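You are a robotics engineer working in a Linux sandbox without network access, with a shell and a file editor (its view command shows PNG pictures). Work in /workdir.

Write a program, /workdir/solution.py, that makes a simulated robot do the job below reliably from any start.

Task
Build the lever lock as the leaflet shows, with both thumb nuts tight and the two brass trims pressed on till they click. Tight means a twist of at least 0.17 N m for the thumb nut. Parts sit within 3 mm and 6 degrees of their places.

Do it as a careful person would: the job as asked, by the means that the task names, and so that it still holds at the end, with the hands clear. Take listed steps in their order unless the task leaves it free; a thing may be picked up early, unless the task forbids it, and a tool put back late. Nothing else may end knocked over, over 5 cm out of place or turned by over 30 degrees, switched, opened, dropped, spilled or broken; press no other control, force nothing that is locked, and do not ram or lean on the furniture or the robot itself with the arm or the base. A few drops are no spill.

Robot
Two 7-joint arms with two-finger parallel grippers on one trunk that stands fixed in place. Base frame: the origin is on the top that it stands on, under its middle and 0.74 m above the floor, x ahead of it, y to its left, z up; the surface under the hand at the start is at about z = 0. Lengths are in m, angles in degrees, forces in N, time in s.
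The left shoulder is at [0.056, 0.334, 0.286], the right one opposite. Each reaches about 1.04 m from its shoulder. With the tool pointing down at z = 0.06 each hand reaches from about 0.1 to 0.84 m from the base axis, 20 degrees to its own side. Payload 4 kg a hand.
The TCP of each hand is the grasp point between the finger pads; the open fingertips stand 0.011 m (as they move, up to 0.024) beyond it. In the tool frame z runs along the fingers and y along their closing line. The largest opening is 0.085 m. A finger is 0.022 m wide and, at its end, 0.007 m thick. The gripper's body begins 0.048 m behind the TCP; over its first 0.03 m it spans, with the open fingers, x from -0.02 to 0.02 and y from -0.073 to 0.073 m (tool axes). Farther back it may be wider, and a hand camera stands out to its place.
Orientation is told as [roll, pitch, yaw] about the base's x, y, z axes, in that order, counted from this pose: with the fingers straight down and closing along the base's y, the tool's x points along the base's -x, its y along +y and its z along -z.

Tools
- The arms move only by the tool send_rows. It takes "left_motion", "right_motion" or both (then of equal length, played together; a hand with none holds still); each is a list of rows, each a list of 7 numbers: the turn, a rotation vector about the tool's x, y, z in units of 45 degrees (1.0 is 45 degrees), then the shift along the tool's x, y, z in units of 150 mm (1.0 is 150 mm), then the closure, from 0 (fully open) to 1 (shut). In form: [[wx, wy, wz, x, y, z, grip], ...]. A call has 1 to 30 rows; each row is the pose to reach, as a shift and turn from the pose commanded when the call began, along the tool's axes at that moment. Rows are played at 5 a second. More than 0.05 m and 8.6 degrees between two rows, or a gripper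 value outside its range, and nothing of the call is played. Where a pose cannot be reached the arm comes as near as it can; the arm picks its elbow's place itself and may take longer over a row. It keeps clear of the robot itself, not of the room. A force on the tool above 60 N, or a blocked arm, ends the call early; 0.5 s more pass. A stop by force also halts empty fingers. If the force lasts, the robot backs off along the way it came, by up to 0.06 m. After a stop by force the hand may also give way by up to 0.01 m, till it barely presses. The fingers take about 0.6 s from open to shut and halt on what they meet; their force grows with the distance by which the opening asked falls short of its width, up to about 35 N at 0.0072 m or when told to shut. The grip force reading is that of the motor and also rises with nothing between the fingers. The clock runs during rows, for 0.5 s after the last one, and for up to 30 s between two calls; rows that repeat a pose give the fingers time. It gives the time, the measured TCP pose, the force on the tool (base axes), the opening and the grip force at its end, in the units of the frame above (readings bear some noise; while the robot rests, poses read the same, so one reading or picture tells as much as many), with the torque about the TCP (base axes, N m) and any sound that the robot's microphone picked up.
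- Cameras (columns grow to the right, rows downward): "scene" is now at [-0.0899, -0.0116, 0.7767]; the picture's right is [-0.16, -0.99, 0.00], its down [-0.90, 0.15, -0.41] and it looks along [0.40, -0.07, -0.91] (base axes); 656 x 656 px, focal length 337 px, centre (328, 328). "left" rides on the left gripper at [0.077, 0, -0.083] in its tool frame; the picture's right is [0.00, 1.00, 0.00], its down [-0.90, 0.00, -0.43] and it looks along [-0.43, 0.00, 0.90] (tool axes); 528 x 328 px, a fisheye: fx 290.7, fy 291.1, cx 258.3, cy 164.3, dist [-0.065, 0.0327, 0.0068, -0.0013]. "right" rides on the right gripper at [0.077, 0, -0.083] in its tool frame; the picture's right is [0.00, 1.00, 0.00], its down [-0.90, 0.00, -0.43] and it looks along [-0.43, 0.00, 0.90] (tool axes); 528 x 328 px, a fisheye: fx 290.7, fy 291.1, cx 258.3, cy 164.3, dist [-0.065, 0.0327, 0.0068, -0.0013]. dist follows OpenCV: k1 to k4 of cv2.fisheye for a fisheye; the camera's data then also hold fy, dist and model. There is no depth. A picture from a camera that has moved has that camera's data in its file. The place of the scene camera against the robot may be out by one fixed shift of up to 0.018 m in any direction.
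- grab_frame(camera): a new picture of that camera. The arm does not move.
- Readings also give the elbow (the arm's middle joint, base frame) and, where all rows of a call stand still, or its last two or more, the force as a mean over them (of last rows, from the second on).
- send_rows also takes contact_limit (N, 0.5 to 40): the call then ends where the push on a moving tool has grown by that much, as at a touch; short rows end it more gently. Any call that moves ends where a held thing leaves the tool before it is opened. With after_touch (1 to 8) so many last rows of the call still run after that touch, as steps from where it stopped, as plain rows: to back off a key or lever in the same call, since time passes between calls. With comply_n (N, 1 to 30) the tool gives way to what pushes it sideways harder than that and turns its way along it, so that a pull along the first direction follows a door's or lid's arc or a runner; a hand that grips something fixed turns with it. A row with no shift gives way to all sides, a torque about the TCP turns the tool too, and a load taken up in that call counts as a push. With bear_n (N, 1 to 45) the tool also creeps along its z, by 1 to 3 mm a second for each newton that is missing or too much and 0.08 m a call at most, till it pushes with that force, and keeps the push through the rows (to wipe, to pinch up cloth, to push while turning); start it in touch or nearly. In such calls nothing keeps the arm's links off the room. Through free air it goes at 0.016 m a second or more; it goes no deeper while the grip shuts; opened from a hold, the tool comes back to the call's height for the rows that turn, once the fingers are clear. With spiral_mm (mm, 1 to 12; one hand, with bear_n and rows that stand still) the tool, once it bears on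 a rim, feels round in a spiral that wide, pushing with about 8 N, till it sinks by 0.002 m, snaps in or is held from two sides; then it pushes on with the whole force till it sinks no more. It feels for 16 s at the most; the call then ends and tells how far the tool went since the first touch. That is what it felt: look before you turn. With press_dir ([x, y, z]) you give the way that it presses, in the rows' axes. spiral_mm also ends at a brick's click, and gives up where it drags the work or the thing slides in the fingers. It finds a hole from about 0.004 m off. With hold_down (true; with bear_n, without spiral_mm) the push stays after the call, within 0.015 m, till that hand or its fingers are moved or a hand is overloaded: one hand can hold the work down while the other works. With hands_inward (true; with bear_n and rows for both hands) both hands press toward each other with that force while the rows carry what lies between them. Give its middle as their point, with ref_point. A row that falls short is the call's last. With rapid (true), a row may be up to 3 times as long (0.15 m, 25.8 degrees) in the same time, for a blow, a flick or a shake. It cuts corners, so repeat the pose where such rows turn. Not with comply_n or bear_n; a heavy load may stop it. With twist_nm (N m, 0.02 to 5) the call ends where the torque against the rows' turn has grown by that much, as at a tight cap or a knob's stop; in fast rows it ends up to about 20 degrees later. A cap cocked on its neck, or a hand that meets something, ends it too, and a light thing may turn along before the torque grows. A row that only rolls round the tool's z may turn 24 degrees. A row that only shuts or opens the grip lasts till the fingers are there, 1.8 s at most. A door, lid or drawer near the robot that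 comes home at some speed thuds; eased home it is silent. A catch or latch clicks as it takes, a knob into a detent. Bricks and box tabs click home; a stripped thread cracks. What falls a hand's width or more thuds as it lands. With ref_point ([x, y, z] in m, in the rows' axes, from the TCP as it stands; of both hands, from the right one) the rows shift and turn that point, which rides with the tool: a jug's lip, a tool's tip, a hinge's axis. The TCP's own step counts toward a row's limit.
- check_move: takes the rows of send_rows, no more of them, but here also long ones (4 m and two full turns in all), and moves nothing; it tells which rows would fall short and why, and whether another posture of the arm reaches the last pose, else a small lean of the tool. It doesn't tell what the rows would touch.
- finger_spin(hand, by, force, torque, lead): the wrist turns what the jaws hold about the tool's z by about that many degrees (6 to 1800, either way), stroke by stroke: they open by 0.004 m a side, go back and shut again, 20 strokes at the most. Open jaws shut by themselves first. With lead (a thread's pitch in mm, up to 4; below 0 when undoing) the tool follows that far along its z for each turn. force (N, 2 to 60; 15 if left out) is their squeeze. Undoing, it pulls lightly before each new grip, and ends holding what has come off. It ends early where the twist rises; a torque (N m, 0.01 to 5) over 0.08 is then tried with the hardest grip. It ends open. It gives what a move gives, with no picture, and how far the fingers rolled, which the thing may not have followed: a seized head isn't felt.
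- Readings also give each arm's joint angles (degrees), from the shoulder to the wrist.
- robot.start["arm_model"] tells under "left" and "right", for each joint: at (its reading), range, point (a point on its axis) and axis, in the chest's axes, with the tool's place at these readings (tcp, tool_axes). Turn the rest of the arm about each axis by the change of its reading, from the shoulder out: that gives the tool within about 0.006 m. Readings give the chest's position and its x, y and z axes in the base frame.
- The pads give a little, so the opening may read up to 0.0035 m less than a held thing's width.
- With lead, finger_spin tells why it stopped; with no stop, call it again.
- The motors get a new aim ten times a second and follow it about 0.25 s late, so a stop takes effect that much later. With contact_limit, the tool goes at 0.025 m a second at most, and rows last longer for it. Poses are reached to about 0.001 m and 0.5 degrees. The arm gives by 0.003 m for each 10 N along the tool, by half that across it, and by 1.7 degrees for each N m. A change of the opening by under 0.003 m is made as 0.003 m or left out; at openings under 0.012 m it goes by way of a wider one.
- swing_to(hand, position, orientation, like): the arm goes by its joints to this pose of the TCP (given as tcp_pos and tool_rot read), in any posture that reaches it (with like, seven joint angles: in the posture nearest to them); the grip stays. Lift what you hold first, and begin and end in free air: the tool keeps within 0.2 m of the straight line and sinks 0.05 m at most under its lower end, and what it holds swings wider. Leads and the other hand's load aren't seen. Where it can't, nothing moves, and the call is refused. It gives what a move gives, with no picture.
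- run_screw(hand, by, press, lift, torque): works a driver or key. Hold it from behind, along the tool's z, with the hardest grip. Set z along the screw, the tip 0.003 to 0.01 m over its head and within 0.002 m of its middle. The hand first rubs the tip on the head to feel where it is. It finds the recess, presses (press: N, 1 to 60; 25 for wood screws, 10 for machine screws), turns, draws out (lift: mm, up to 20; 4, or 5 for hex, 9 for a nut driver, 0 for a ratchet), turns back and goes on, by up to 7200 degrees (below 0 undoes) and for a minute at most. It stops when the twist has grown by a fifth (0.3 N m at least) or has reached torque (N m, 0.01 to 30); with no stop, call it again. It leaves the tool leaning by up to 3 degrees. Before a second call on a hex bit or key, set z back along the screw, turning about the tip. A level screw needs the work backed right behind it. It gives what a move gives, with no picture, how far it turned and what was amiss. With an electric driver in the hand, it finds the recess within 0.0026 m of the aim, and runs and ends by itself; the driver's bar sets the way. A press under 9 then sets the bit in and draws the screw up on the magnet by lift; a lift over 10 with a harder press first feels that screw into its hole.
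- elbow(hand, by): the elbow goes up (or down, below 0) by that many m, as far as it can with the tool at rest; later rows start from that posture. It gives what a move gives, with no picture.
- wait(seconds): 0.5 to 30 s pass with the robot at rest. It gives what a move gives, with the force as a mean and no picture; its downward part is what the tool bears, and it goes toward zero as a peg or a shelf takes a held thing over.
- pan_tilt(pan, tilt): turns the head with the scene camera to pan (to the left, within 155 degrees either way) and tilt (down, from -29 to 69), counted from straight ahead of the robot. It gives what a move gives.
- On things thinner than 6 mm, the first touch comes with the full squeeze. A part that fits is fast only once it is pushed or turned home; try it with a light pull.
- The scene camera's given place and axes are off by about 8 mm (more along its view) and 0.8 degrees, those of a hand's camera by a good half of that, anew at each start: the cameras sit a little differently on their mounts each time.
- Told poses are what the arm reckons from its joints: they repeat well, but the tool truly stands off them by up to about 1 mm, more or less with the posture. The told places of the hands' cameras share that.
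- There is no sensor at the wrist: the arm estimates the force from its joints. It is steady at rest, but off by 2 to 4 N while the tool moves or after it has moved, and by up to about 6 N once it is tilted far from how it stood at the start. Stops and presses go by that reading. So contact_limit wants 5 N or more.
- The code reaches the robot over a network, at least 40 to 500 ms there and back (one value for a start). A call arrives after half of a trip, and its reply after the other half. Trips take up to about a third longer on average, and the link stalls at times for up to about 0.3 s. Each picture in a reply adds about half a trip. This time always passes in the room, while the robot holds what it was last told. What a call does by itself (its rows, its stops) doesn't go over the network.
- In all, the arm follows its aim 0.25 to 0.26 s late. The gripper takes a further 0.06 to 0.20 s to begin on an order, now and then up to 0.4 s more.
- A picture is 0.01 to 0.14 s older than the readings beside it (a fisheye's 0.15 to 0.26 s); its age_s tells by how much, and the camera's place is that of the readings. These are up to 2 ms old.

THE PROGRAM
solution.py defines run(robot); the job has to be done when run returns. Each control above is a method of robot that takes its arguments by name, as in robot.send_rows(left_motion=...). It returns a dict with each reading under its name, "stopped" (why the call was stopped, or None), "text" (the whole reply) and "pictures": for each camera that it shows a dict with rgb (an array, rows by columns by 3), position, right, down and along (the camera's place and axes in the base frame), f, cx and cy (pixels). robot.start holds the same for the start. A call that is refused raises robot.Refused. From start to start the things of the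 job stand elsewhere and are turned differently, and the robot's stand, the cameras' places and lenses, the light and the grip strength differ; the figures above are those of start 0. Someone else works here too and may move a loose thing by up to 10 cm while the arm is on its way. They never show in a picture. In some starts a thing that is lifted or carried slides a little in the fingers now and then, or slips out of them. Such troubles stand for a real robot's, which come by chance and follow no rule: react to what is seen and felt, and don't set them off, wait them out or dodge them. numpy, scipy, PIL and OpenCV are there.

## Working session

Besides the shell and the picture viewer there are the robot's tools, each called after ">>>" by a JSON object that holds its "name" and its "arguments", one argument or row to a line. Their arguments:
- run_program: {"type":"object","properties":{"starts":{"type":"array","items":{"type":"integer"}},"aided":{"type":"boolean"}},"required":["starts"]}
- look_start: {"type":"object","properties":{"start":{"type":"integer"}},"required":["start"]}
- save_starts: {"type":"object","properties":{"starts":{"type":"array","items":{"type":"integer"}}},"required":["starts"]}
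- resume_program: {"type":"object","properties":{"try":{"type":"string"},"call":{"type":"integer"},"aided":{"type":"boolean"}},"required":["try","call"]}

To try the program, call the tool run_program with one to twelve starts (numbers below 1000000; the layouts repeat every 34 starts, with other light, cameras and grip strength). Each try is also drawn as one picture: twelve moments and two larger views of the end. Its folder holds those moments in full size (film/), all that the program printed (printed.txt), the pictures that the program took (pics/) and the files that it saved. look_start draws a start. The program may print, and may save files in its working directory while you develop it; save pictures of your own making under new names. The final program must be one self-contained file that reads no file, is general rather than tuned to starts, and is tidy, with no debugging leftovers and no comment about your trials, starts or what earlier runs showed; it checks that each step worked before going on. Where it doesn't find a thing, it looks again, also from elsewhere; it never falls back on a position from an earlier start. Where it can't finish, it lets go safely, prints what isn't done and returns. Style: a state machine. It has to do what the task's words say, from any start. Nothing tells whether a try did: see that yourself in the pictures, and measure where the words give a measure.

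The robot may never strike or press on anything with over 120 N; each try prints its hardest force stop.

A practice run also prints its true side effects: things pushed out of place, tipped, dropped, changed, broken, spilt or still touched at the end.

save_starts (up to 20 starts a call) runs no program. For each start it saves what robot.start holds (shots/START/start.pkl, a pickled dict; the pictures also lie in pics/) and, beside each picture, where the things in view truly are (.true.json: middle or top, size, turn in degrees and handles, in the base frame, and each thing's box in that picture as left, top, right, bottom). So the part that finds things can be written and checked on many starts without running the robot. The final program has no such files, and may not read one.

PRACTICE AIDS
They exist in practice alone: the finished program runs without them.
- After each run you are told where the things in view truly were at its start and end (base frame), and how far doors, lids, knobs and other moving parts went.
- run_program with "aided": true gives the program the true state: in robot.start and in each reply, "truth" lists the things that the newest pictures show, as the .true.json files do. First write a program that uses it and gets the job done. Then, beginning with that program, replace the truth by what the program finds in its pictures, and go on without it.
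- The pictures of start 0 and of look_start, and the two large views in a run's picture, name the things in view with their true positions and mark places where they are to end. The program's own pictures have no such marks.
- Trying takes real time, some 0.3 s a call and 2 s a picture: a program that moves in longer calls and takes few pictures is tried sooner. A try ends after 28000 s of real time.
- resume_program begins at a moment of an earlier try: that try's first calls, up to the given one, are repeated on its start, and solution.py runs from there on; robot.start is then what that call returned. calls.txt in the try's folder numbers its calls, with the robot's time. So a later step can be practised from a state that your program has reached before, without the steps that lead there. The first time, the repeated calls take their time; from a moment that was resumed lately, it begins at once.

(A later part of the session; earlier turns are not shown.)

```bash
cd /workdir && cat src/30_pictures.py src/40_finding.py
```

```text
# ----------------------------------------------------------------------------------------------
# Pictures, and fitting shapes to their edges
# ----------------------------------------------------------------------------------------------

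GAMMA = 2.2

# For each colour: the hue's middle and half-width, where saturation and brightness fade in and out,
# and the contrast with its surroundings that a thing of this colour shows.
COLOURS = {
    "brass": (57, 23, (0.04, 0.09, 2, 3), (25, 50, 300, 301), 0.22),
    "orange": (11, 11, (0.25, 0.38, 2, 3), (70, 110, 300, 301), 0.3),
    "red": (1, 12, (0.5, 0.65, 2, 3), (50, 80, 300, 301), 0.1),
    "blue": (212, 14, (0.55, 0.72, 2, 3), (70, 100, 300, 301), 0.1),
    "yellow": (47, 11, (0.45, 0.65, 2, 3), (70, 110, 300, 301), 0.1),
    "green": (145, 22, (0.4, 0.6, 2, 3), (45, 70, 300, 301), 0.1),
    "purple": (280, 25, (0.3, 0.5, 2, 3), (45, 70, 300, 301), 0.1),
    "white": (0, 360, (-1, 0, 0.2, 0.33), (70, 110, 300, 301), 0.25),
    "steel": (0, 360, (-1, 0, 0.2, 0.36), (40, 70, 300, 301), 0.25),
    "black": (0, 360, (-1, 0, 2, 3), (-1, 0, 70, 110), 0.3),
    "coil": (0, 360, (-1, 0, 0.25, 0.42), (40, 70, 300, 301), 0.18),
}


class Picture:
    """One frame with its camera; `pose` is the camera's place as far as it is known."""

    def __init__(self, data, camera, tool=None, opening=WIDE):
        self.camera, self.tool, self.opening = camera, tool, opening
        self.fingers = [] if tool is None else [(FINGER, pose) for pose in finger_poses(tool, opening)]
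        self.rgb = np.asarray(data["rgb"])
        self.image = self.rgb.astype(np.float32)
        self.focal = np.array([data["f"], data.get("fy", data["f"])], float)
        self.centre = np.array([data["cx"], data["cy"]], float)
        self.fisheye = np.array(data["dist"], float) if data.get("model") == "fisheye" else None
        axes = np.array([data["right"], data["down"], data["along"]], float).T
        self.told = shift(*np.array(data["position"], float) * 1000)
        self.told[:3, :3] = Rotation.from_matrix(axes).as_matrix()
        self.pose = self.told.copy()
        self.balls, self.tints = NO_LOAD, {}

    @property
    def eye(self):
        return self.pose[:3, 3]

    @property
    def grain(self):
        """How many mm of the bench under the camera a pixel spans."""
        return self.eye[2] / self.focal[0]

    def _bend(self, angle):
        k, square = self.fisheye, angle * angle
        return 1 + square * (k[0] + square * (k[1] + square * (k[2] + square * k[3])))

    def pixels(self, local):
        """Pixels of points given in the camera's axes."""
        if self.fisheye is None:
            return local[..., :2] / np.maximum(local[..., 2:], 1e-3) * self.focal + self.centre
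        off = length(local[..., :2]) + 1e-9
        angle = np.minimum(np.arctan2(off, local[..., 2]), 1.5)
        return local[..., :2] * (angle * self._bend(angle) / off)[..., None] * self.focal + self.centre

    def project(self, points):
        return self.pixels(apply(inverse(self.pose), points))

    def inside(self, pixels, border=2):
        size = np.array(self.rgb.shape[1::-1])
        return np.all((pixels >= border) & (pixels <= size - 1 - border), -1)

    def sample(self, pixels):
        flat = pixels.reshape(-1, pixels.shape[-2], 2).astype(np.float32)
        colours = cv2.remap(self.image, flat, None, cv2.INTER_LINEAR, borderMode=cv2.BORDER_REPLICATE)
        return colours.reshape(*pixels.shape[:-1], 3)

    def visible(self, shape, pose, others=()):
        """Indices of the shape's edge points in plain sight, and which of them are outlines."""
        index, outline = shape.visible(apply(inverse(pose), self.eye))
        shown = self.shows(apply(pose, shape.points[index]), others)
        return index[shown], outline[shown]

    def shows(self, points, others=()):
        """Which points are in the picture and hidden neither by the fingers nor by the other shapes."""
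        shown = self.inside(self.project(points), 3)
        shown[shown] = ~hidden_by((*self.fingers, *others), points[shown], self.eye)
        return shown

    def normals(self, points, tangents):
        pixels = self.project(points)
        along = unit(self.project(points + 0.1 * tangents) - pixels)
        return pixels, np.c_[along[:, 1], -along[:, 0]]

    def edges_near(self, pixels, normals, reach):
        """For each pixel, the signed distance to the likeliest edge across it, and its strength."""
        half = int(2 * (2 * reach + 1.5))
        steps = np.arange(-half, half + 1) / 2
        line = pixels[:, None] + normals[:, None] * steps[:, None]
        side = np.c_[-normals[:, 1], normals[:, 0]][:, None]
        colours = (self.sample(line) + self.sample(line + side) + self.sample(line - side)) / 3
        light = 255 * (colours / 255) ** GAMMA
        slope = light[:, 2:] - light[:, :-2] + 0.5 * np.pad(light[:, 4:] - light[:, :-4], ((0, 0), (1, 1), (0, 0)))
        strength = length(slope) / 2
        before, here, after = strength[:, :-2], strength[:, 1:-1], strength[:, 2:]
        level = colours[:, 2:-2].max(2) + 10
        plain = here * np.sqrt(128 / (level + 20)) / (GAMMA * (level / 255) ** (GAMMA - 1))
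        steps = steps[2:-2]
        worth = np.where((here >= before) & (here > after), plain, 0) * np.exp(-0.5 * (steps / reach) ** 2)
        pick = np.arange(len(pixels)), worth.argmax(1)
        a, b, c = before[pick], here[pick], after[pick]
        offset = steps[pick[1]] + 0.25 * (a - c) / np.minimum(a - 2 * b + c, -1e-6)
        return offset, np.where(worth[pick] > 0, plain[pick], 0)

    def edge_field(self):
        """Each pixel's edge direction as a doubled angle, of length 0 (flat) to 1 (a clear edge)."""
        smooth = cv2.GaussianBlur(self.image, (0, 0), 0.6)
        gx, gy = (cv2.Sobel(smooth, cv2.CV_32F, *order, scale=0.125) for order in ((1, 0), (0, 1)))
        xx, yy, xy = (gx * gx).sum(2), (gy * gy).sum(2), (gx * gy).sum(2)
        faint = 0.3 * (smooth.max(2) + 30)
        return np.dstack([xx - yy, 2 * xy]) / (xx + yy + faint)[..., None]

    def tint(self, colour):
        """For each pixel, from 0 to 1, how well it fits a small thing of this colour."""
        if colour and colour not in self.tints:
            image = self._wires[0] if colour == "coil" else self._smooth
            hue, saturation, value = cv2.split(cv2.cvtColor(image, cv2.COLOR_RGB2HSV))
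            middle, width, vivid, bright, stands_out = COLOURS[colour]
            wood = hue[(hue > 15) & (hue < 38) & (saturation > 0.25)]
            if colour == "brass":
                middle += (np.median(wood) if len(wood) > 0.03 * hue.size else 25) - 29
            tint = np.clip(0.5 + (width - np.abs(wrap(hue - middle))) / 5, 0, 1)
            tint *= np.interp(saturation, vivid, (0, 1, 1, 0)) * np.interp(value, bright, (0, 1, 1, 0))
            contrast = np.interp((self._darkness if colour == "black" else self._contrast) / stands_out, (0.5, 1), (0, 1))
            if colour == "coil":
                contrast = np.maximum(self._wires[1], np.interp(self.grain, (0.7, 1), (0, 0.7)) * contrast)
            self.tints[colour] = (tint * contrast).astype(np.float32)
        return self.tints.get(colour)

    def _smooth(self):
        return cv2.GaussianBlur(self.image, (0, 0), 0.7)

    def _contrast(self):
        """How much each pixel differs from the most similar ground near it."""
        ground = np.log(cv2.medianBlur(self.rgb, 2 * min(int(38 / self.grain), 70) + 1) + np.float32(15))
        own, reach = np.log(self._smooth + 15), int(14 / self.grain)
        return np.min([length(own - np.roll(ground, step, (0, 1))) for step in itertools.product((-reach, reach), repeat=2)], 0)

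    def _darkness(self):
        """How much darker each pixel is than the darker ground near it."""
        light = self._smooth.mean(2) + 15
        ground = percentile_filter(light[::8, ::8], 25, min(int(11 / self.grain), 20))
        return np.log(cv2.resize(ground, light.shape[::-1]) / light)

    def _wires(self):
        """The colour of fine bright lines, and from 0 to 1 how clearly they alternate with dark ones."""
        reach = int(2.2 / self.grain + 0.9)
        kernel = cv2.getStructuringElement(cv2.MORPH_ELLIPSE, (2 * reach + 1, 2 * reach + 1))
        bright, dark = (cv2.morphologyEx(self.image, way, kernel) for way in (cv2.MORPH_CLOSE, cv2.MORPH_OPEN))
        above, below = (cv2.GaussianBlur(a.mean(2), (0, 0), 0.6 * reach) for a in (bright - self.image, self.image - dark))
        return bright, np.interp(np.minimum(above, below) / (self.image.mean(2) + 60), (0.018, 0.035), (0, 1))

    def levelled(self):
        """The picture as a coarser camera at the same place would take it looking straight down."""
        grain, half = 2.5, 160
        level = Picture({"rgb": np.zeros((2 * half, 2 * half, 3), np.uint8), "f": self.eye[2] / grain, "cx": half, "cy": half,
                         "right": (1, 0, 0), "down": (0, -1, 0), "along": -UP, "position": self.eye / 1000}, self.camera)
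        pixels = self.project(level.on_plane(np.dstack(np.mgrid[:2 * half, :2 * half][::-1]).astype(float), 0))
        level.image = self.sample(pixels)
        level.edge_field *= self.inside(pixels, 4)[..., None]
        return level

    def silhouette(self, shape, pose, corner=(0, 0), size=None):
        """A mask of the shape, in the whole picture or in a window of it."""
        mask = np.zeros(self.rgb.shape[:2] if size is None else size[::-1], np.uint8)
        for rings, hole in shape.solids:
            rings = np.round((self.project(apply(pose @ inverse(shape.drawn), rings)) - corner) * 16).astype(np.int32)
            if hole:
                cv2.fillPoly(mask, [rings[-1]], 0, shift=4)
                continue
            ahead = np.roll(rings, -1, 1)
            for polygon in (*rings, *np.stack([rings[:-1], ahead[:-1], ahead[1:], rings[1:]], 2).reshape(-1, 4, 2)):
                cv2.fillPoly(mask, [polygon], 1, shift=4)
        return mask

    def on_plane(self, pixels, z):
        """Where the rays through these pixels meet the level plane at height z."""
        rays = np.concatenate([(pixels - self.centre) / self.focal, np.ones_like(pixels[..., :1])], -1)
        if self.fisheye is not None:
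            angle = bent = length(rays[..., :2]) + 1e-9
            for _ in range(6):
                angle = bent / self._bend(angle)
            rays[..., 2] = bent / np.tan(angle)
        rays = rays @ self.pose[:3, :3].T
        return self.eye + rays * ((z - self.eye[2]) / np.minimum(rays[..., 2], -1e-3))[..., None]


def edge_equations(picture, shape, pose, frame, index, reach):
    """Normal equations for the small motion, in `frame`, that lays the shape's edges on the picture's."""
    points = apply(pose, shape.points[index])
    pixels, normals = picture.normals(points, shape.tangents[index] @ pose[:3, :3].T)
    offset, strength = picture.edges_near(pixels, normals, reach)
    weight = np.clip(strength / 15, 0, 1) ** 2 / (1 + (offset / (0.4 * reach)) ** 2) ** 2
    pull = np.sum((picture.project(points + 0.01 * frame[:3, :3].T[:, None]) - pixels) * normals, 2).T / 0.01
    slopes = np.c_[pull, np.radians(np.cross(apply(inverse(frame), points), pull))]
    weight *= min(1.0, 150 / len(index)) / (0.5 * reach) ** 2
    return slopes.T @ (slopes * weight[:, None]), slopes.T @ (weight * offset)


def fit(pictures, shape, pose, spread, frame=None, others=(), reaches=(3, 2, 1.4, 1, 1)):
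    """Fits the pose to the pictures' edges; it may stray by about `spread` along and round the axes of `frame`."""
    frame = shift(*pose[:3, 3]) if frame is None else frame
    prior = np.diag(1 / np.maximum(spread, 1e-3) ** 2)
    held, total = inverse(frame) @ pose, np.zeros(6)
    for count, reach in enumerate(reaches):
        if count % 3 == 0:
            shown = [picture.visible(shape, pose, others)[0] for picture in pictures]
        matrix, pull = prior.copy(), -prior @ total
        for picture, index in zip(pictures, shown):
            if len(index) > 5:
                more, harder = edge_equations(picture, shape, pose, frame @ shift(*total[:3]), index, reach)
                matrix, pull = matrix + more, pull + harder
        total += np.linalg.solve(matrix, pull)
        pose = frame @ nudge(total) @ held
    return pose


def agreement(picture, shape, pose, others=()):
    """The share of the shape's visible edges that the picture bears out; 0 if too few are in sight."""
    index, outline = picture.visible(shape, pose, others)
    if len(index) < 12:
        return 0.0
    pixels, normals = picture.normals(apply(pose, shape.points[index]), shape.tangents[index] @ pose[:3, :3].T)
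    offset, strength = picture.edges_near(pixels, normals, 1.0)
    good = np.clip(strength / 12, 0, 1) * np.exp(-0.5 * (offset / 0.7) ** 2)
    return float(np.average(good, weights=np.where(outline, 1.0, 0.4)))


def match(picture, shape, poses, radius, tint=None):
    """Slides the shape in each pose over the picture, by up to `radius` mm; gives scores and poses, best first.

    `tint` tells for each pixel, from 0 to 1, how well it fits the shape's colour."""
    layers = picture.edge_field if tint is None else np.dstack([picture.edge_field, tint])
    found = []
    for pose in poses:
        eye = apply(inverse(pose), picture.eye)
        index, outline = shape.visible(eye)
        pixels, normals = picture.normals(apply(pose, shape.points[index]), shape.tangents[index] @ pose[:3, :3].T)
        middle = apply(pose, shape.points.mean(0))
        scale = picture.focal[0] / length(middle - picture.eye)
        slide, rim = int(radius * scale) + 1, max(2, int(2.5 * scale))
        corner = np.floor(pixels.min(0)).astype(int) - rim - 1
        size = np.ceil(pixels.max(0)).astype(int) - corner + rim + 2
        if size.max() > 2 * layers.shape[1]:
            continue
        weights = np.where(outline, 1.0, 0.4)
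        doubled = np.c_[normals[:, 0] ** 2 - normals[:, 1] ** 2, 2 * normals[:, 0] * normals[:, 1]]
        template = np.zeros((size[1], size[0], layers.shape[2]), np.float32)
        cells = np.round(pixels - corner).astype(int)
        np.add.at(template[..., :2], (cells[:, 1], cells[:, 0]), doubled * (weights / weights.sum())[:, None])
        if tint is not None:
            body = picture.silhouette(shape, pose, corner, size)
            around = cv2.dilate(body, np.ones((2 * rim + 1, 2 * rim + 1), np.uint8)) - body
            template[..., 2] = 0.7 * body / body.sum() - 0.5 * around / around.sum()
        origin = np.float32([[1, 0, slide - corner[0]], [0, 1, slide - corner[1]]])
        window = cv2.warpAffine(layers, origin, tuple(map(int, size + 2 * slide)), flags=cv2.INTER_NEAREST)
        _, score, _, best = cv2.minMaxLoc(cv2.matchTemplate(window, template, cv2.TM_CCORR))
        moved = picture.on_plane(picture.project(middle) + best - slide, middle[2])
        found.append((score, shift(*(moved - middle)) @ pose))
    return sorted(found, key=lambda item: -item[0])


def measure_mount(frames, guess=None):
    """The hand camera's place in the tool's axes, from frames that show the wide open pads; and the fit's worth."""
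    pictures = [Picture(frame, "hand") for frame in frames]
    camera = DOWN @ CAMERA_MOUNT
    for picture in pictures:
        picture.pose = camera
    if guess is None:
        grid = itertools.product((-6, -2, 2, 6), (-6, -2, 2, 6), range(-15, 16, 2))
        starts = [tool for _, tool in match(pictures[0], PADS, [shift(*camera[:3, :3] @ p) @ DOWN for p in grid], 3)[:5]]
    else:
        starts = [camera @ inverse(guess)]
    fits = []
    for tool in starts:
        roots = [(PAD_ROOTS, tool)]
        tool = fit(pictures, PADS, tool, [5, 5, 5, 1, 1, 1], others=roots, reaches=(3, 2, 2, 1.4, 1, 1, 1, 1, 1))
        fits.append((np.mean([agreement(picture, PADS, tool, roots) for picture in pictures]), tool))
    worth, tool = max(fits, key=lambda item: item[0])
    return inverse(tool) @ camera, worth


# ----------------------------------------------------------------------------------------------
# Finding things in pictures
# ----------------------------------------------------------------------------------------------

def case_guesses(picture):
    """Poses at which the picture may show the case, the likeliest first."""
    tiles = np.array(list(itertools.product(range(-100, 900, 130), range(-900, 950, 130), [0])), float)
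    tiles = tiles[picture.inside(picture.project(tiles), 10)]
    found = [match(picture, CASE_OUTLINE, [planar(*tile, yaw) for yaw in range(0, 180, 6)], 75)[0] for tile in tiles]
    guesses = []
    for _, pose in sorted(found, key=lambda item: -item[0])[:5]:
        for flip in (0, 180):
            near = match(picture, CASE, [pose @ turn(z=flip + yaw) for yaw in (-3, 0, 3)], 12)[0][1]
            near = fit([picture], CASE, near, [10, 10, 3, 0, 0, 10])
            guesses.append((agreement(picture, CASE, near) + 0.15 * paper_behind(picture, near), near))
    return sorted(guesses, key=lambda item: -item[0])


def paper_behind(picture, case):
    """How bright the picture is where the leaflet stands behind a case in this pose, from 0 to 1."""
    x, z = np.meshgrid(np.linspace(-180, 180, 19), np.linspace(10, 150, 8))
    pixels = picture.project(apply(case, np.dstack([x, LEAFLET_FOOT + z * np.tan(LEAFLET_SLOPE), z])))
    return float(np.median(picture.sample(pixels).min(2))) / 255


def locate(picture, shape, poses, radius, tint=None, others=(), step=10.0, tries=3):
    """The likeliest few poses of a thing that lies within `radius` of one of these, which are `step` degrees apart."""
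    found = []
    for score, pose in match(picture, shape, poses, radius, tint)[:tries]:
        if score < 0.45 and len(poses) > 1 and tint is not None:
            break
        middle = apply(pose, shape.points.mean(0))
        about = [planar(*middle, yaw) @ shift(*-middle) @ pose for yaw in np.array([-0.4, -0.2, 0, 0.2, 0.4]) * step]
        pose = match(picture, shape, about, 6, tint)[0][1] if step else pose
        found.append(fit([picture], shape, pose, [2, 2, 0, 0, 0, 3], shift(*middle), others))
    return found


def large_things(picture, shape):
    """Poses at which a large flat thing may lie anywhere in the picture."""
    rough = match(picture.levelled, shape, [planar(*picture.eye[:2], 0, yaw) for yaw in range(0, 360, 5)], 330)
    return [locate(picture, shape, [pose @ turn(z=flip) for flip in (0, 180)], 20, step=8, tries=1)[0] for _, pose in rough[:2]]


def patches(picture, colour):
    """Points on the bench where the picture shows patches of this colour, the clearest first."""
    thinnest = np.ones([int({"coil": 3, "steel": 7}.get(colour, 4) / picture.grain) + 1] * 2)
    smooth = cv2.GaussianBlur(cv2.morphologyEx(picture.tint(colour), cv2.MORPH_OPEN, thinnest), (0, 0), 3 / picture.grain)
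    rows, columns = np.nonzero((smooth == cv2.dilate(smooth, np.ones((5, 5)))) & (smooth > 0.25))
    order = np.argsort(-smooth[rows, columns])
    points, kept = picture.on_plane(np.c_[columns, rows][order].astype(float), 12), np.zeros((0, 3))
    for point in points[length(points - picture.eye) < 480]:
        if np.all(length(kept - point) > 18):
            kept = np.r_[kept, [point]]
    return kept


def likeness(picture, kind, pose, others=()):
    """How well the picture bears out a part in this pose, by its edges and its colour: 0 to 1."""
    shown = picture.shows(apply(pose, kind.shape.points[::4]), others).mean()
    edges = agreement(picture, kind.shape, pose, others)
    if kind in BOARDS:
        top = np.dstack(np.meshgrid(*np.linspace(kind.shape.low, kind.shape.high, 12)[1:-1, :2].T, BOARD))
        red, _, blue = np.moveaxis(picture.sample(picture.project(apply(pose, top))), 2, 0)
        edges *= np.interp(np.mean(red > 1.25 * blue), (0.2, 0.5), (0.5, 1.05))
    if shown < 0.3 or kind.colour is None or kind is KEY:
        return (1.5 if kind is KEY else 1.3) * edges * min(1.0, 0.2 + shown)
    body, tint = picture.silhouette(kind.shape, pose), picture.tint(kind.colour)
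    rim = int(2 * picture.focal[0] / length(pose[:3, 3] - picture.eye)) + 1
    around = cv2.dilate(body, None, iterations=2 * rim) > cv2.dilate(body, None, iterations=rim // 2)
    colour = tint[body > 0].mean() - (0.5 if kind is FOLLOWER else 1) * tint[around].mean()
    return float(colour if kind is SPRING else (edges + colour) / 2) * min(1.0, 0.2 + shown)


class Part:
    """A part as it was last seen, from where, and how sure that sighting is."""

    def __init__(self, kind, pose, worth=1.0, eye=None):
        self.kind, self.pose, self.worth = kind, pose, worth
        self.eye = self.middle + 200 * UP if eye is None else eye

    @property
    def distance(self):
        return length(self.eye - self.middle)

    def seated(self, height):
        """The pose on the same line of sight in which the part rests at this height."""
        ray = self.eye - self.middle
        return shift(*ray * (height - apply(self.pose, self.kind.shape.points)[:, 2].min()) / ray[2]) @ self.pose

    @property
    def middle(self):
        return apply(self.pose, self.kind.middle)

    @property
    def points(self):
        return apply(self.pose, self.kind.shape.points[::3])

    def covers(self, picture, point):
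        """Whether the picture shows this part where it would show the point."""
        return Delaunay(picture.project(self.points)).find_simplex(picture.project(point)) >= 0

    def overlaps(self, other):
        if length(self.middle - other.middle) > self.kind.radius + other.kind.radius:
            return False
        if (self.kind in BOARDS and other.kind.colour) or (other.kind in BOARDS and self.kind.colour):
            return False
        return any(np.mean(Delaunay(a.points[:, :2]).find_simplex(b.points[:, :2]) >= 0) > 0.2
                   for a, b in ((self, other), (other, self)))


class Bench:
    """What is known of the bench: the case with the parts fitted so far, the boards and the loose parts."""

    SURE, DOUBTFUL = 0.55, 0.3

    def __init__(self, case, room):
        self.case, self.room = case, room
        self.fitted, self.loose = [], []

    @property
    def wanted(self):
        return BOARDS + [kind for kind, _ in STEPS[len(self.fitted):]]

    def of_kind(self, *kinds):
        return [part for part in self.loose if part.kind in kinds]

    def missing(self):
        """The kinds of which not all parts have been seen for sure."""
        sure = [part.kind for part in self.loose if part.worth > self.SURE]
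        return [kind for kind in dict.fromkeys(self.wanted) if sure.count(kind) < self.wanted.count(kind)]

    def lock(self):
        """The case and the fitted parts, as shapes with their poses."""
        return [(CASE, self.case), *((kind.shape, self.case @ place) for kind, place in self.fitted)]

    def things(self, without=None):
        """The lock and the loose parts, as shapes with their poses."""
        return self.lock() + [(part.kind.shape, part.pose) for part in self.loose if part is not without]

    def ours(self, points):
        """Which points lie on this kit's share of the bench."""
        x, y, _ = np.moveaxis(apply(self.room.back, points), -1, 0)
        return (x > -500) & (x < 410) & (y > -365) & (self.room.workplace(points) > -5) & (self.room.robot(points) > 0)

    def in_case(self, points):
        return np.all(np.abs(apply(inverse(self.case), points)[..., :2]) < (85, 73), -1)

    def support(self, kind, eye, point):
        """The heights at which a part seen from the eye in line with the point may rest, the likeliest first."""
        for board in self.of_kind(*BOARDS):
            top, shape = 2 * BOARD if board.kind is LEVER_BOARD and kind in LEVERS else BOARD, board.kind.shape
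            share = (top + kind.middle[2] - point[2]) / (eye[2] - point[2])
            local = apply(inverse(board.pose), point + (eye - point) * share)
            inside = min(*(local - shape.low)[:2], *(shape.high - local)[:2])
            if inside > -4:
                return [top] if inside > 4 else [top, 0]
        return [0]

    def share_shown(self, picture, part):
        points = part.points[::5]
        tall = [(other.kind.shape, other.pose) for other in self.of_kind(KNOB) if not other.overlaps(part)]
        return np.mean(picture.shows(points, [(CASE, self.case), *tall]) & self.room.in_sight(picture.eye, points, picture.balls))

    def rate(self, picture, kind, pose):
        part = Part(kind, pose, 0.0, picture.eye)
        if self.ours(part.points).mean() > 0.6 and self.in_case(part.points).mean() < 0.3:
            clear = self.room.in_sight(picture.eye, part.points[::5], picture.balls).mean()
            part.worth = likeness(picture, kind, pose, [(CASE, self.case)]) * (1 + clear) / 2
        return part

    def track(self, picture, part):
        """The part as the picture shows it, if it has hardly moved."""
        kind = part.kind
        if kind is KEY and tilt_of(part.pose) < 20 and self.of_kind(KEY_BOARD):
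            pose = self.of_kind(KEY_BOARD)[0].pose @ KEY_STAND
            return self.rate(picture, KEY, fit([picture], KEY.shape, pose, [0.5, 0.5, 0, 0, 0, 1]))
        pose = locate(picture, kind.shape, [part.pose], 6, picture.tint(kind.colour), [(CASE, self.case)], step=8 if kind.radius > 30 else 20)[0]
        return self.rate(picture, kind, pose)

    def recognise(self, picture, kind, point):
        """The part of this kind that best explains the patch at the point."""
        found = [Part(kind, np.eye(4), 0.0)]
        for height, (rank, rest) in itertools.product(self.support(kind, picture.eye, point), enumerate(kind.rests)):
            turns = kind.turns if abs(rest[2, 2]) > 0.99 else 1
            yaws = np.arange(0, 360 / turns, 15 if kind.radius < 25 else 10) if turns < ROUND else [0]
            middle = picture.on_plane(picture.project(point), height + apply(rest, kind.middle)[2])
            poses = [planar(*middle[:2], height, yaw) @ rest for yaw in yaws]
            for pose in locate(picture, kind.shape, poses, kind.radius, picture.tint(kind.colour), [(CASE, self.case)],
                               step=12 * (turns < ROUND), tries=2):
                found.append(self.rate(picture, kind, pose))
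                found[-1].worth -= 0.05 * (rank > 0)
        return max(found, key=lambda part: part.worth)

    def search(self, picture, kinds):
        """Adds the parts of these kinds that the picture shows in places not yet accounted for."""
        for kind in kinds:
            if kind.colour is None:
                self.add([self.rate(picture, kind, pose) for pose in large_things(picture, kind.shape)])
        if KEY in kinds and self.of_kind(KEY_BOARD):
            self.add([self.track(picture, Part(KEY, KEY_STAND))])
        for colour in COLOURS:
            if any(kind.colour == colour and kind is not KEY for kind in kinds):
                alike = [kind for kind in dict.fromkeys(self.wanted) if kind.colour == colour and kind is not KEY]
                points = patches(picture, colour)
                points = points[self.ours(points) & ~self.in_case(points) & picture.shows(points, [(CASE, self.case)])]
                for point in points[self.room.in_sight(picture.eye, points, picture.balls)][:12]:
                    sure = [part for part in self.loose if part.worth > self.SURE and part.kind not in BOARDS]
                    if not any(part.covers(picture, point) for part in sure):
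                        self.add([self.recognise(picture, kind, point) for kind in alike])

    def add(self, sightings):
        """Keeps the surest sightings that do not overlap, as many of each kind as are wanted."""
        sightings, self.loose = self.loose + sightings, []
        for part in sorted(sightings, key=lambda part: -part.worth):
            room = self.wanted.count(part.kind) > len(self.of_kind(part.kind))
            if room and part.worth > self.DOUBTFUL and not any(part.overlaps(other) for other in self.loose):
                self.loose.append(part)

    def observe(self, picture):
        """Checks the known parts that the picture shows, and looks for the missing ones."""
        for part in sorted(self.loose, key=lambda part: part.kind not in BOARDS):
            distance = length(part.middle - picture.eye)
            if distance < max(part.distance, 260) and self.share_shown(picture, part) > 0.85:
                now = self.track(picture, part)
                if now.worth > min(part.worth, self.SURE) and now.distance < part.distance + 40:
                    part.pose, part.worth, part.eye = now.pose, now.worth, now.eye
                elif now.worth < self.DOUBTFUL + 0.1:
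                    part.worth = min(part.worth, self.DOUBTFUL + 0.01)
        sought = []
        while kinds := [kind for kind in self.missing() if kind not in sought]:
            self.search(picture, kinds)
            sought += kinds
        for part in self.loose:
            heights = self.support(part.kind, part.eye, part.middle)
            if part.kind.colour and all(length(part.seated(z) - part.pose).max() > 1 for z in heights):
                part.pose = part.seated(heights[0])
```

```bash
cd /workdir && cat src/50_limb.py src/60_arm.py src/65_views.py
```

```text
# ----------------------------------------------------------------------------------------------
# The arms' kinematics, and routes that keep clear of the workplace and the robot
# ----------------------------------------------------------------------------------------------

class Trouble(Exception):
    """A step did not go as planned."""


class NoWay(Trouble):
    """No safe motion was found; nothing has been touched."""


def tool_at(point, yaw, lean=0.0):
    """A tool pose that points down; a positive lean tips the wrist toward the hand's camera."""
    return planar(*point, yaw) @ turn(y=-lean) @ DOWN


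def between(start, end, share):
    pose = start @ turn(*rotation_vector(inverse(start) @ end) * share)
    pose[:3, 3] = start[:3, 3] + (end[:3, 3] - start[:3, 3]) * share
    return pose


def zyz(rotation, flipped):
    """Three angles about z, y and z again; `flipped` picks the set whose middle angle is negative."""
    r, sign = rotation, -1 if flipped else 1
    return np.degrees([np.arctan2(sign * r[1, 2], sign * r[0, 2]), sign * np.arccos(np.clip(r[2, 2], -1, 1)),
                       np.arctan2(sign * r[2, 1], -sign * r[2, 0])])


class Limb:
    """One arm's joints, from the model that the robot tells."""

    def __init__(self, model, chest):
        self.points, self.axes = (np.array(model["point"]) + chest) * 1000, unit(np.array(model["axis"]))
        self.at, self.limit = np.array(model["at"]), np.array(model["range"])[:, 1]
        self.tool = shift(*(np.array(model["tcp"]) + chest) * 1000)
        self.tool[:3, :3] = Rotation.from_matrix(np.array(model["tool_axes"]).T).as_matrix()
        sign = -np.sign(self.axes[0, 2])
        self.signs = np.array([-sign, 1, sign, 1, sign, 1, sign])
        self.shoulder = np.r_[self.points[0, :2], self.points[1, 2]]
        self.upper = abs((self.points[3] - self.points[1]) @ self.axes[2])
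        self.fore = abs((self.points[5] - self.points[3]) @ self.axes[4])
        self.hand = abs((self.tool[:3, 3] - self.points[5]) @ self.axes[6])

    def frames(self, joints):
        """Each joint's point and axis, and the tool's pose."""
        motion, points, axes = np.eye(4), [], []
        for point, axis, angle in zip(self.points, self.axes, joints - self.at):
            points.append(apply(motion, point))
            axes.append(motion[:3, :3] @ axis)
            step = turn(*axis * angle)
            step[:3, 3] = point - step[:3, :3] @ point
            motion = motion @ step
        return np.array(points), np.array(axes), motion @ self.tool

    def bearing(self, point):
        return float(np.degrees(np.arctan2(*(point[:2] - self.shoulder[:2])[::-1])))

    def bend(self, tool):
        """The elbow's angle for this tool pose; 0 or 180 where it is out of reach."""
        span = length(tool[:3, 3] - self.hand * tool[:3, 2] - self.shoulder)
        cosine = (span ** 2 - self.upper ** 2 - self.fore ** 2) / (2 * self.upper * self.fore)
        return float(np.degrees(np.arccos(np.clip(cosine, -1, 1))))

    def sketch(self, tool, swivel=0.0, flipped=False):
        """Rough joint angles for the pose, with the elbow swung aside by `swivel` from straight up."""
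        bend = self.bend(tool)
        way = unit(tool[:3, 3] - self.hand * tool[:3, 2] - self.shoulder)
        up = turn(*way * swivel)[:3, :3] @ unit(UP - way * way[2])
        rise = np.arctan2(self.fore * np.sin(np.radians(bend)), self.upper + self.fore * np.cos(np.radians(bend)))
        z, y = np.cos(rise) * way + np.sin(rise) * up, np.cross(up, way)
        upper = np.c_[np.cross(y, z), y, z]
        shoulder = min(zyz(upper, False), zyz(upper, True), key=lambda angles: abs(angles[2]))
        wrist = zyz((upper @ turn(y=bend)[:3, :3]).T @ (tool @ turn(z=180))[:3, :3], flipped)
        return np.r_[shoulder, bend, wrist] * self.signs

    def solve(self, joints, tool):
        """The joint angles next to the given ones that reach the pose."""
        for _ in range(3):
            points, axes, now = self.frames(joints)
            slopes = np.r_[np.radians(np.cross(axes, now[:3, 3] - points)).T, 5 * axes.T]
            error = np.r_[tool[:3, 3] - now[:3, 3], 5 * rotation_vector(tool @ inverse(now))]
            joints = joints + slopes.T @ np.linalg.solve(slopes @ slopes.T + 0.01 * np.eye(6), error)
        return joints

    def easy(self, joints):
        """Whether the posture keeps away from the joints' ends and from a straight elbow or wrist."""
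        within = np.all(np.abs(joints) <= self.limit - (10, 5, 10, 2.5, 10, 5, 12))
        return bool(within and joints[3] >= 22 and abs(joints[5]) >= 14)


# Balls (x, y, z, radius) round the hand, in the tool's axes; the last three stand for the fingers.
HAND_BALLS = np.array([(0, 0, -260, 48), (0, 0, -210, 45), (0, 0, -160, 43), (0, 0, -115, 42),
                       (58, 22, -155, 30), (58, -22, -155, 30), (80, 0, -100, 22), (-42, 0, -102, 26),
                       (0, 50, -75, 26), (0, -50, -75, 26), (0, 48, -15, 30), (0, -48, -15, 30), (0, 0, 0, 26)])
TRAVEL_HEIGHT = 110
LEAFLET_FOOT, LEAFLET_SLOPE, LEAFLET_TOP, WALL = 228, np.radians(30), 262, 440


def hand_balls(tool, load=NO_LOAD):
    balls = np.r_[HAND_BALLS, load]
    return np.c_[apply(tool, balls[:, :3]), balls[:, 3]]


def arm_balls(limb, joints, load=NO_LOAD):
    """Balls round the upper arm (the first seven), the forearm (the next five), the hand and its load."""
    points, _, tool = limb.frames(joints)
    return np.r_[np.c_[np.linspace(points[1], points[3], 7), np.full(7, 58)],
                 np.c_[np.linspace(points[3], points[5], 6)[1:], np.full(5, 54)], hand_balls(tool, load)]


def ball_gap(first, second):
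    return float((cdist(first[:, :3], second[:, :3]) - first[:, 3:] - second[:, 3]).min())


def raised(tool, load=NO_LOAD, height=TRAVEL_HEIGHT + 4):
    """The pose straight above this one from which hand and load pass over all that lies on the bench."""
    balls = hand_balls(tool, load)
    return shift(z=max(0.0, height - (balls[:, 2] - balls[:, 3]).min())) @ tool


def corner(*gaps):
    """The distance from a corner, given the distances from its faces."""
    return length(np.maximum(np.stack(gaps, -1), 0)) + np.minimum(np.max(gaps, 0), 0)


class Room:
    """What stands round the case (wall, leaflets, the neighbours' kits) and the robot's fixed parts."""

    def __init__(self, case, limbs):
        self.back = inverse(case)
        self.posts = [((0, 0), 24, 900), ((0, 0), 49, 45), ((0, 0), 36, 100), *((limb.shoulder[:2], 50, 300) for limb in limbs)]

    def workplace(self, points):
        """Each point's distance from the workplace's fixed things."""
        x, y, z = np.moveaxis(apply(self.back, points), -1, 0)
        before = (LEAFLET_FOOT - y) * np.cos(LEAFLET_SLOPE) + z * np.sin(LEAFLET_SLOPE)
        beside = np.min([np.abs(x - 2) - 218, 425 - x, x + 620], 0)
        leaflets = corner(np.maximum(before, z - LEAFLET_TOP), beside)
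        return np.min([WALL - y, leaflets, corner(410 - x, z - 50), corner(x + 560, z - 130)], 0)

    def robot(self, points):
        """Each point's distance from the arms' feet and from the trunk with its plate and leaning mast."""
        x, y, z = np.moveaxis(points, -1, 0)
        plate = corner(np.abs(x + 19) - 92, np.abs(y) - 27, np.abs(z - 100) - 7)
        mast = corner(np.hypot(x + 0.28 * (z - 106), y) - 22, 100 - z)
        return np.min([plate, mast, *(corner(length(points[..., :2] - place) - radius, z - top)
                                      for place, radius, top in self.posts)], 0)

    def in_sight(self, eye, points, balls):
        """Which points are hidden from the eye neither by the room nor by the robot."""
        rays = np.linspace(points, eye, 30)[1:-5]
        gaps = [self.robot(rays), self.workplace(rays), *(length(rays - ball[:3]) - ball[3] for ball in balls)]
        return np.min(gaps, (0, 1)) > 0

    def gap(self, balls):
        """An arm's least distance from the room, the robot's fixed parts and itself."""
        centres, radii = balls[:, :3], balls[:, 3]
        return min((self.workplace(centres) - radii).min(), (self.robot(centres[3:]) - radii[3:]).min(),
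                   ball_gap(balls[:5], balls[12:]))

    def stance(self, limb, tools, gap=4.0):
        """Postures along the tool poses, taken one after the other; None if there are no easy, clear ones."""
        for swivel, flipped in itertools.product((0, 12, -12, 25, -25, 40, -40), (False, True)):
            if not all(limb.easy(limb.sketch(tool, swivel, flipped)) for tool in (tools[-1], tools[0])):
                continue
            path = [limb.solve(limb.sketch(tools[0], swivel, flipped), tools[0])]
            for start, end in zip(tools, tools[1:]):
                path += [limb.solve(path[-1], between(start, end, 0.5))]
                path += [limb.solve(path[-1], end)]
            if all(limb.easy(joints) and self.gap(arm_balls(limb, joints)[:-3]) >= gap for joints in path):
                return path
        return None

    def route(self, limb, start, goal, load=NO_LOAD, other=None):
        """Postures to swing through from start to goal, and the balls swept; None if there is no way."""
        def gap(balls):
            return min(self.gap(balls), np.inf if other is None else ball_gap(balls, other) - 20,
                       (balls[:, 2] - balls[:, 3]).min() - TRAVEL_HEIGHT + 20)

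        ends = [gap(arm_balls(limb, joints, load)) - 2 for joints in (start, goal)]
        for stops in sorted(self._detours(limb, start, goal), key=lambda way: np.abs(np.diff(way, axis=0)).max(1).sum()):
            legs = [np.linspace(a, b, int(np.abs(b - a).max() / 5) + 3) for a, b in zip(stops, stops[1:])]
            swept = []
            for joints in np.concatenate(legs):
                swept.append(arm_balls(limb, joints, load))
                nearness = [length(joints - end) / 3 for end in (start, goal)]
                if gap(swept[-1]) < min(15, *np.add(ends, nearness)):
                    break
            else:
                return [joints for a, b in zip(stops, stops[1:]) for joints in self._hops(limb, a, b)], np.concatenate(swept)
        return None

    @staticmethod
    def tucked(limb, joints, radius, height):
        """The posture with the hand upright at this radius and height, facing the way that these joints do."""
        bearing = np.radians(limb.bearing(limb.frames(joints)[0][5]))
        point = [*limb.shoulder[:2] + radius * np.array([np.cos(bearing), np.sin(bearing)]), height]
        return np.r_[limb.sketch(tool_at(point, 0))[:6], joints[6]]

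    def _detours(self, limb, start, goal):
        yield [start, goal]
        radii = [length(limb.frames(joints)[0][5, :2] - limb.shoulder[:2]) for joints in (start, goal)]
        for radius, height in itertools.product((None, 420, 300, 220, 170), (200, 340)):
            a, b = (self.tucked(limb, joints, radius or min(own, 620), height) for joints, own in zip((start, goal), radii))
            yield from ([start, (a + b) / 2, goal], [start, a, goal], [start, b, goal], [start, a, b, goal])

    def _hops(self, limb, start, goal):
        """Splits a swing until the tool keeps near the straight line and hardly tilts in each part."""
        middle = (start + goal) / 2
        a, b, c = (limb.frames(joints)[2][:3, 3] for joints in (start, middle, goal))
        if length(b - (a + c) / 2) < 120 and b[2] > min(a[2], c[2]) - 25:
            return [goal]
        return self._hops(limb, start, middle) + self._hops(limb, middle, goal)


# ----------------------------------------------------------------------------------------------
# The robot's controls
# ----------------------------------------------------------------------------------------------

class Arm:
    def __init__(self, cell, side):
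        self.cell, self.side = cell, side
        self.limb = Limb(cell.reading["arm_model"][side], np.array(cell.reading["chest position"]))
        self.aim, self.asked_opening = self.tool, WIDE
        self.mount, self.frames = CAMERA_MOUNT, []
        self.load = NO_LOAD
        self.lens = self.picture(cell.reading["pictures"][side])

    def read(self, name):
        return np.array(self.cell.reading[f"{self.side}_{name}"], float)

    @property
    def tool(self):
        pose = shift(*self.read("tcp_pos") * 1000)
        pose[:3, :3] = Rotation.from_euler("xyz", self.read("tool_rot"), degrees=True).as_matrix()
        return pose @ DOWN

    @property
    def opening(self):
        return float(self.read("width")) * 1000

    @property
    def joints(self):
        return self.read("joint angles")

    @property
    def balls(self):
        return arm_balls(self.limb, self.joints, self.load)

    def play(self, poses, opening=None, **options):
        """Plays one row for each pose; tells why the call was stopped, if it was."""
        if opening is not None:
            self.asked_opening = opening
        closure = float(np.clip(1 - self.asked_opening / WIDE, 0, 1))
        steps = [inverse(self.aim) @ pose for pose in poses]
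        rows = [[*(rotation_vector(step) / 45).tolist(), *(step[:3, 3] / 150).tolist(), closure] for step in steps]
        reply = self.cell.call("send_rows", **{f"{self.side}_motion": rows}, **options)
        astray = length(self.tool[:3, 3] - poses[-1][:3, 3]) > 15 or {"bear_n", "comply_n"} & set(options)
        if reply["stopped"] and "row's line" in reply["stopped"]:
            way = poses[-1][:3, 3] - self.aim[:3, 3]
            self.aim = between(self.aim, poses[-1], (self.tool[:3, 3] - self.aim[:3, 3]) @ way / (way @ way + 1e-9))
        else:
            self.aim = self.tool if reply["stopped"] or astray else poses[-1]
        return reply["stopped"]

    def move(self, target, opening=None, step=45.0, rest=0, **options):
        """Goes straight to the target, `step` mm a row."""
        start, change = self.aim, inverse(self.aim) @ target
        count = int(max(length(change[:3, 3]) / step, length(rotation_vector(change)) / 8)) + 1
        poses = [between(start, target, (row + 1) / count) for row in range(count)] + [target] * rest
        for first in range(0, len(poses), 30):
            stopped = self.play(poses[first:first + 30], opening, **options)
            if stopped:
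                return stopped
        return None

    def open(self):
        if self.asked_opening < WIDE:
            self.play([self.aim] * 3, WIDE)

    def swing(self, joints, tool=None):
        tool = self.limb.frames(joints)[2] if tool is None else tool
        angles = Rotation.from_matrix((tool @ DOWN)[:3, :3]).as_euler("xyz", degrees=True)
        reply = self.cell.call("swing_to", hand=self.side, position=(tool[:3, 3] / 1000).tolist(),
                               orientation=angles.tolist(), like=joints.tolist())
        self.aim = self.tool if reply["stopped"] else tool
        if reply["stopped"]:
            raise Trouble(f"the {self.side} arm was stopped on its way: {reply['stopped']}")

    def rise(self):
        above = raised(self.aim, self.load)
        if above[2, 3] > self.aim[2, 3] + 3:
            self.move(above, step=25)

    def picture(self, frame):
        """The frame as a picture from this hand; the first ones with open fingers also place the camera."""
        if self.opening > WIDE - 0.6 and len(self.frames) < 8:
            mount, worth = measure_mount([*self.frames, frame], self.mount if self.frames else None)
            if worth > 0.62:
                self.mount, self.frames = mount, [*self.frames, frame]
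        picture = Picture(frame, self.side, self.tool, self.opening)
        picture.pose = self.tool @ self.mount
        return picture

    def look(self):
        time.sleep(0.3)
        picture = self.picture(self.cell.call("grab_frame", camera=self.side)["pictures"][self.side])
        picture.balls = np.r_[self.balls[:12], self.cell.other(self).balls]
        return picture


class Cell:
    """The robot with both arms, in its room."""

    def __init__(self, robot):
        self.robot, self.reading = robot, robot.start
        self.arms = [Arm(self, side) for side in ("left", "right")]
        self.room = None

    def call(self, name, **arguments):
        try:
            reply = getattr(self.robot, name)(**arguments)
        except self.robot.Refused as refusal:
            raise NoWay(f"{name} was refused: {refusal}") from None
        if "left_tcp_pos" in reply:
            self.reading = reply
        return reply

    def other(self, arm):
        return self.arms[arm is self.arms[0]]

    def travel(self, arm, tools):
        """Takes the hand to the first pose, in a posture from which it can go straight on to the others."""
        path = self.room.stance(arm.limb, tools)
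        if path is None:
            raise NoWay(f"the {arm.side} hand does not reach there")
        arm.rise()
        route = self.room.route(arm.limb, arm.joints, path[0], arm.load)
        if route is None:
            raise NoWay(f"the {arm.side} hand finds no way there")
        stops, swept = route
        self.make_way(self.other(arm), np.concatenate([swept, *(arm_balls(arm.limb, joints) for joints in path)]))
        for joints in stops[:-1]:
            arm.swing(joints)
        arm.swing(stops[-1], tools[0])

    def make_way(self, arm, swept):
        """Parks the arm clear of the swept balls, if it is among them."""
        if ball_gap(arm.balls, swept) > 35:
            return
        arm.rise()
        spots = []
        for bearing, radius, height in itertools.product(range(-160, 161, 16), (200, 300, 420), (340, 460)):
            joints = self.room.tucked(arm.limb, np.r_[bearing, 20, 0, 90, 0, 70, arm.joints[6]], radius, height)
            balls = arm_balls(arm.limb, joints, arm.load)
            gap = ball_gap(balls, swept)
            if gap > 35 and self.room.gap(balls) > 20:
                spots.append((np.abs(joints - arm.joints).max() - 0.4 * min(gap, 250), joints))
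        for _, joints in sorted(spots, key=lambda spot: spot[0])[:20]:
            route = self.room.route(arm.limb, arm.joints, joints, arm.load, self.other(arm).balls)
            if route:
                for stop in route[0]:
                    arm.swing(stop)
                return
        raise NoWay(f"the {arm.side} arm cannot make way")


# ----------------------------------------------------------------------------------------------
# Choosing views of the bench
# ----------------------------------------------------------------------------------------------

class Lookout:
    def __init__(self, cell):
        self.cell, self.clear, self.sight = cell, {}, None
        for arm in cell.arms:
            lens = arm.lens
            hidden = np.max([lens.silhouette(*finger) for finger in lens.fingers], 0)
            self.clear[arm] = cv2.erode(1 - hidden, np.ones((25, 25), np.uint8), borderValue=0).astype(bool)

    def framed(self, arm, tool, spots):
        """Which spots lie near enough, well inside the picture and beside the fingers."""
        local, clear = apply(inverse(tool @ arm.mount), spots), self.clear[arm]
        pixels = np.clip(arm.lens.pixels(local).astype(int), 0, np.array(clear.shape[::-1]) - 1)
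        return clear[pixels[:, 1], pixels[:, 0]] & (length(local) < self.sight)

    def shown(self, arm, tool, joints, spots):
        """Which of those are hidden neither by the robot nor by a leaflet."""
        shown = self.framed(arm, tool, spots)
        balls = np.r_[arm_balls(arm.limb, joints)[:12], self.cell.other(arm).balls]
        shown[shown] = self.cell.room.in_sight((tool @ arm.mount)[:3, 3], spots[shown], balls)
        return shown

    def views(self, spots, height, avoid=()):
        """Arms and tool poses that show the most spots for the least travel, best first."""
        cells = np.unique(np.round(spots[:, :2] / 90), axis=0) * 90
        options = []
        for arm, place, yaw, lean in itertools.product(self.cell.arms, cells, range(0, 360, 30), (-15, 10)):
            ahead = 77 - (height + 83) * np.tan(np.radians(15 + lean))
            tool = tool_at(apply(planar(*place, height, yaw), [ahead, 0, 0]), yaw, lean)
            joints = arm.limb.sketch(tool)
            eye = (tool @ arm.mount)[:3, 3]
            if 22 < joints[3] < 142 and all(length(eye - other) > 70 for other in avoid):
                cost = 1 + np.abs(joints - arm.joints).max() / 120 + 0.2 * (lean > 0)
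                options.append((-self.framed(arm, tool, spots).sum() / cost, len(options), cost, arm, tool))
        heapq.heapify(options)
        while options and options[0][0] < 0:
            _, index, cost, arm, tool = heapq.heappop(options)
            if cost is None:
                yield arm, tool
                continue
            path = self.cell.room.stance(arm.limb, [tool], gap=20)
            if path:
                crowded = ball_gap(arm_balls(arm.limb, path[0]), self.cell.other(arm).balls) < 35
                count = (self.framed(arm, tool, spots) if crowded else self.shown(arm, tool, path[0], spots)).sum()
                heapq.heappush(options, (-count / (cost + crowded), index, None, arm, tool))

    def look(self, spots, height, avoid=(), sight=450):
        """Takes the best picture of the spots from within `sight` of them; gives it with the spots that it shows."""
        self.sight = sight
        for arm, tool in itertools.islice(self.views(spots, height, avoid), 12):
            try:
                self.cell.travel(arm, [tool])
            except NoWay:
                continue
            arm.open()
            return arm.look(), self.shown(arm, arm.tool, arm.joints, spots)
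        raise NoWay("no camera gets a view of that place")
```

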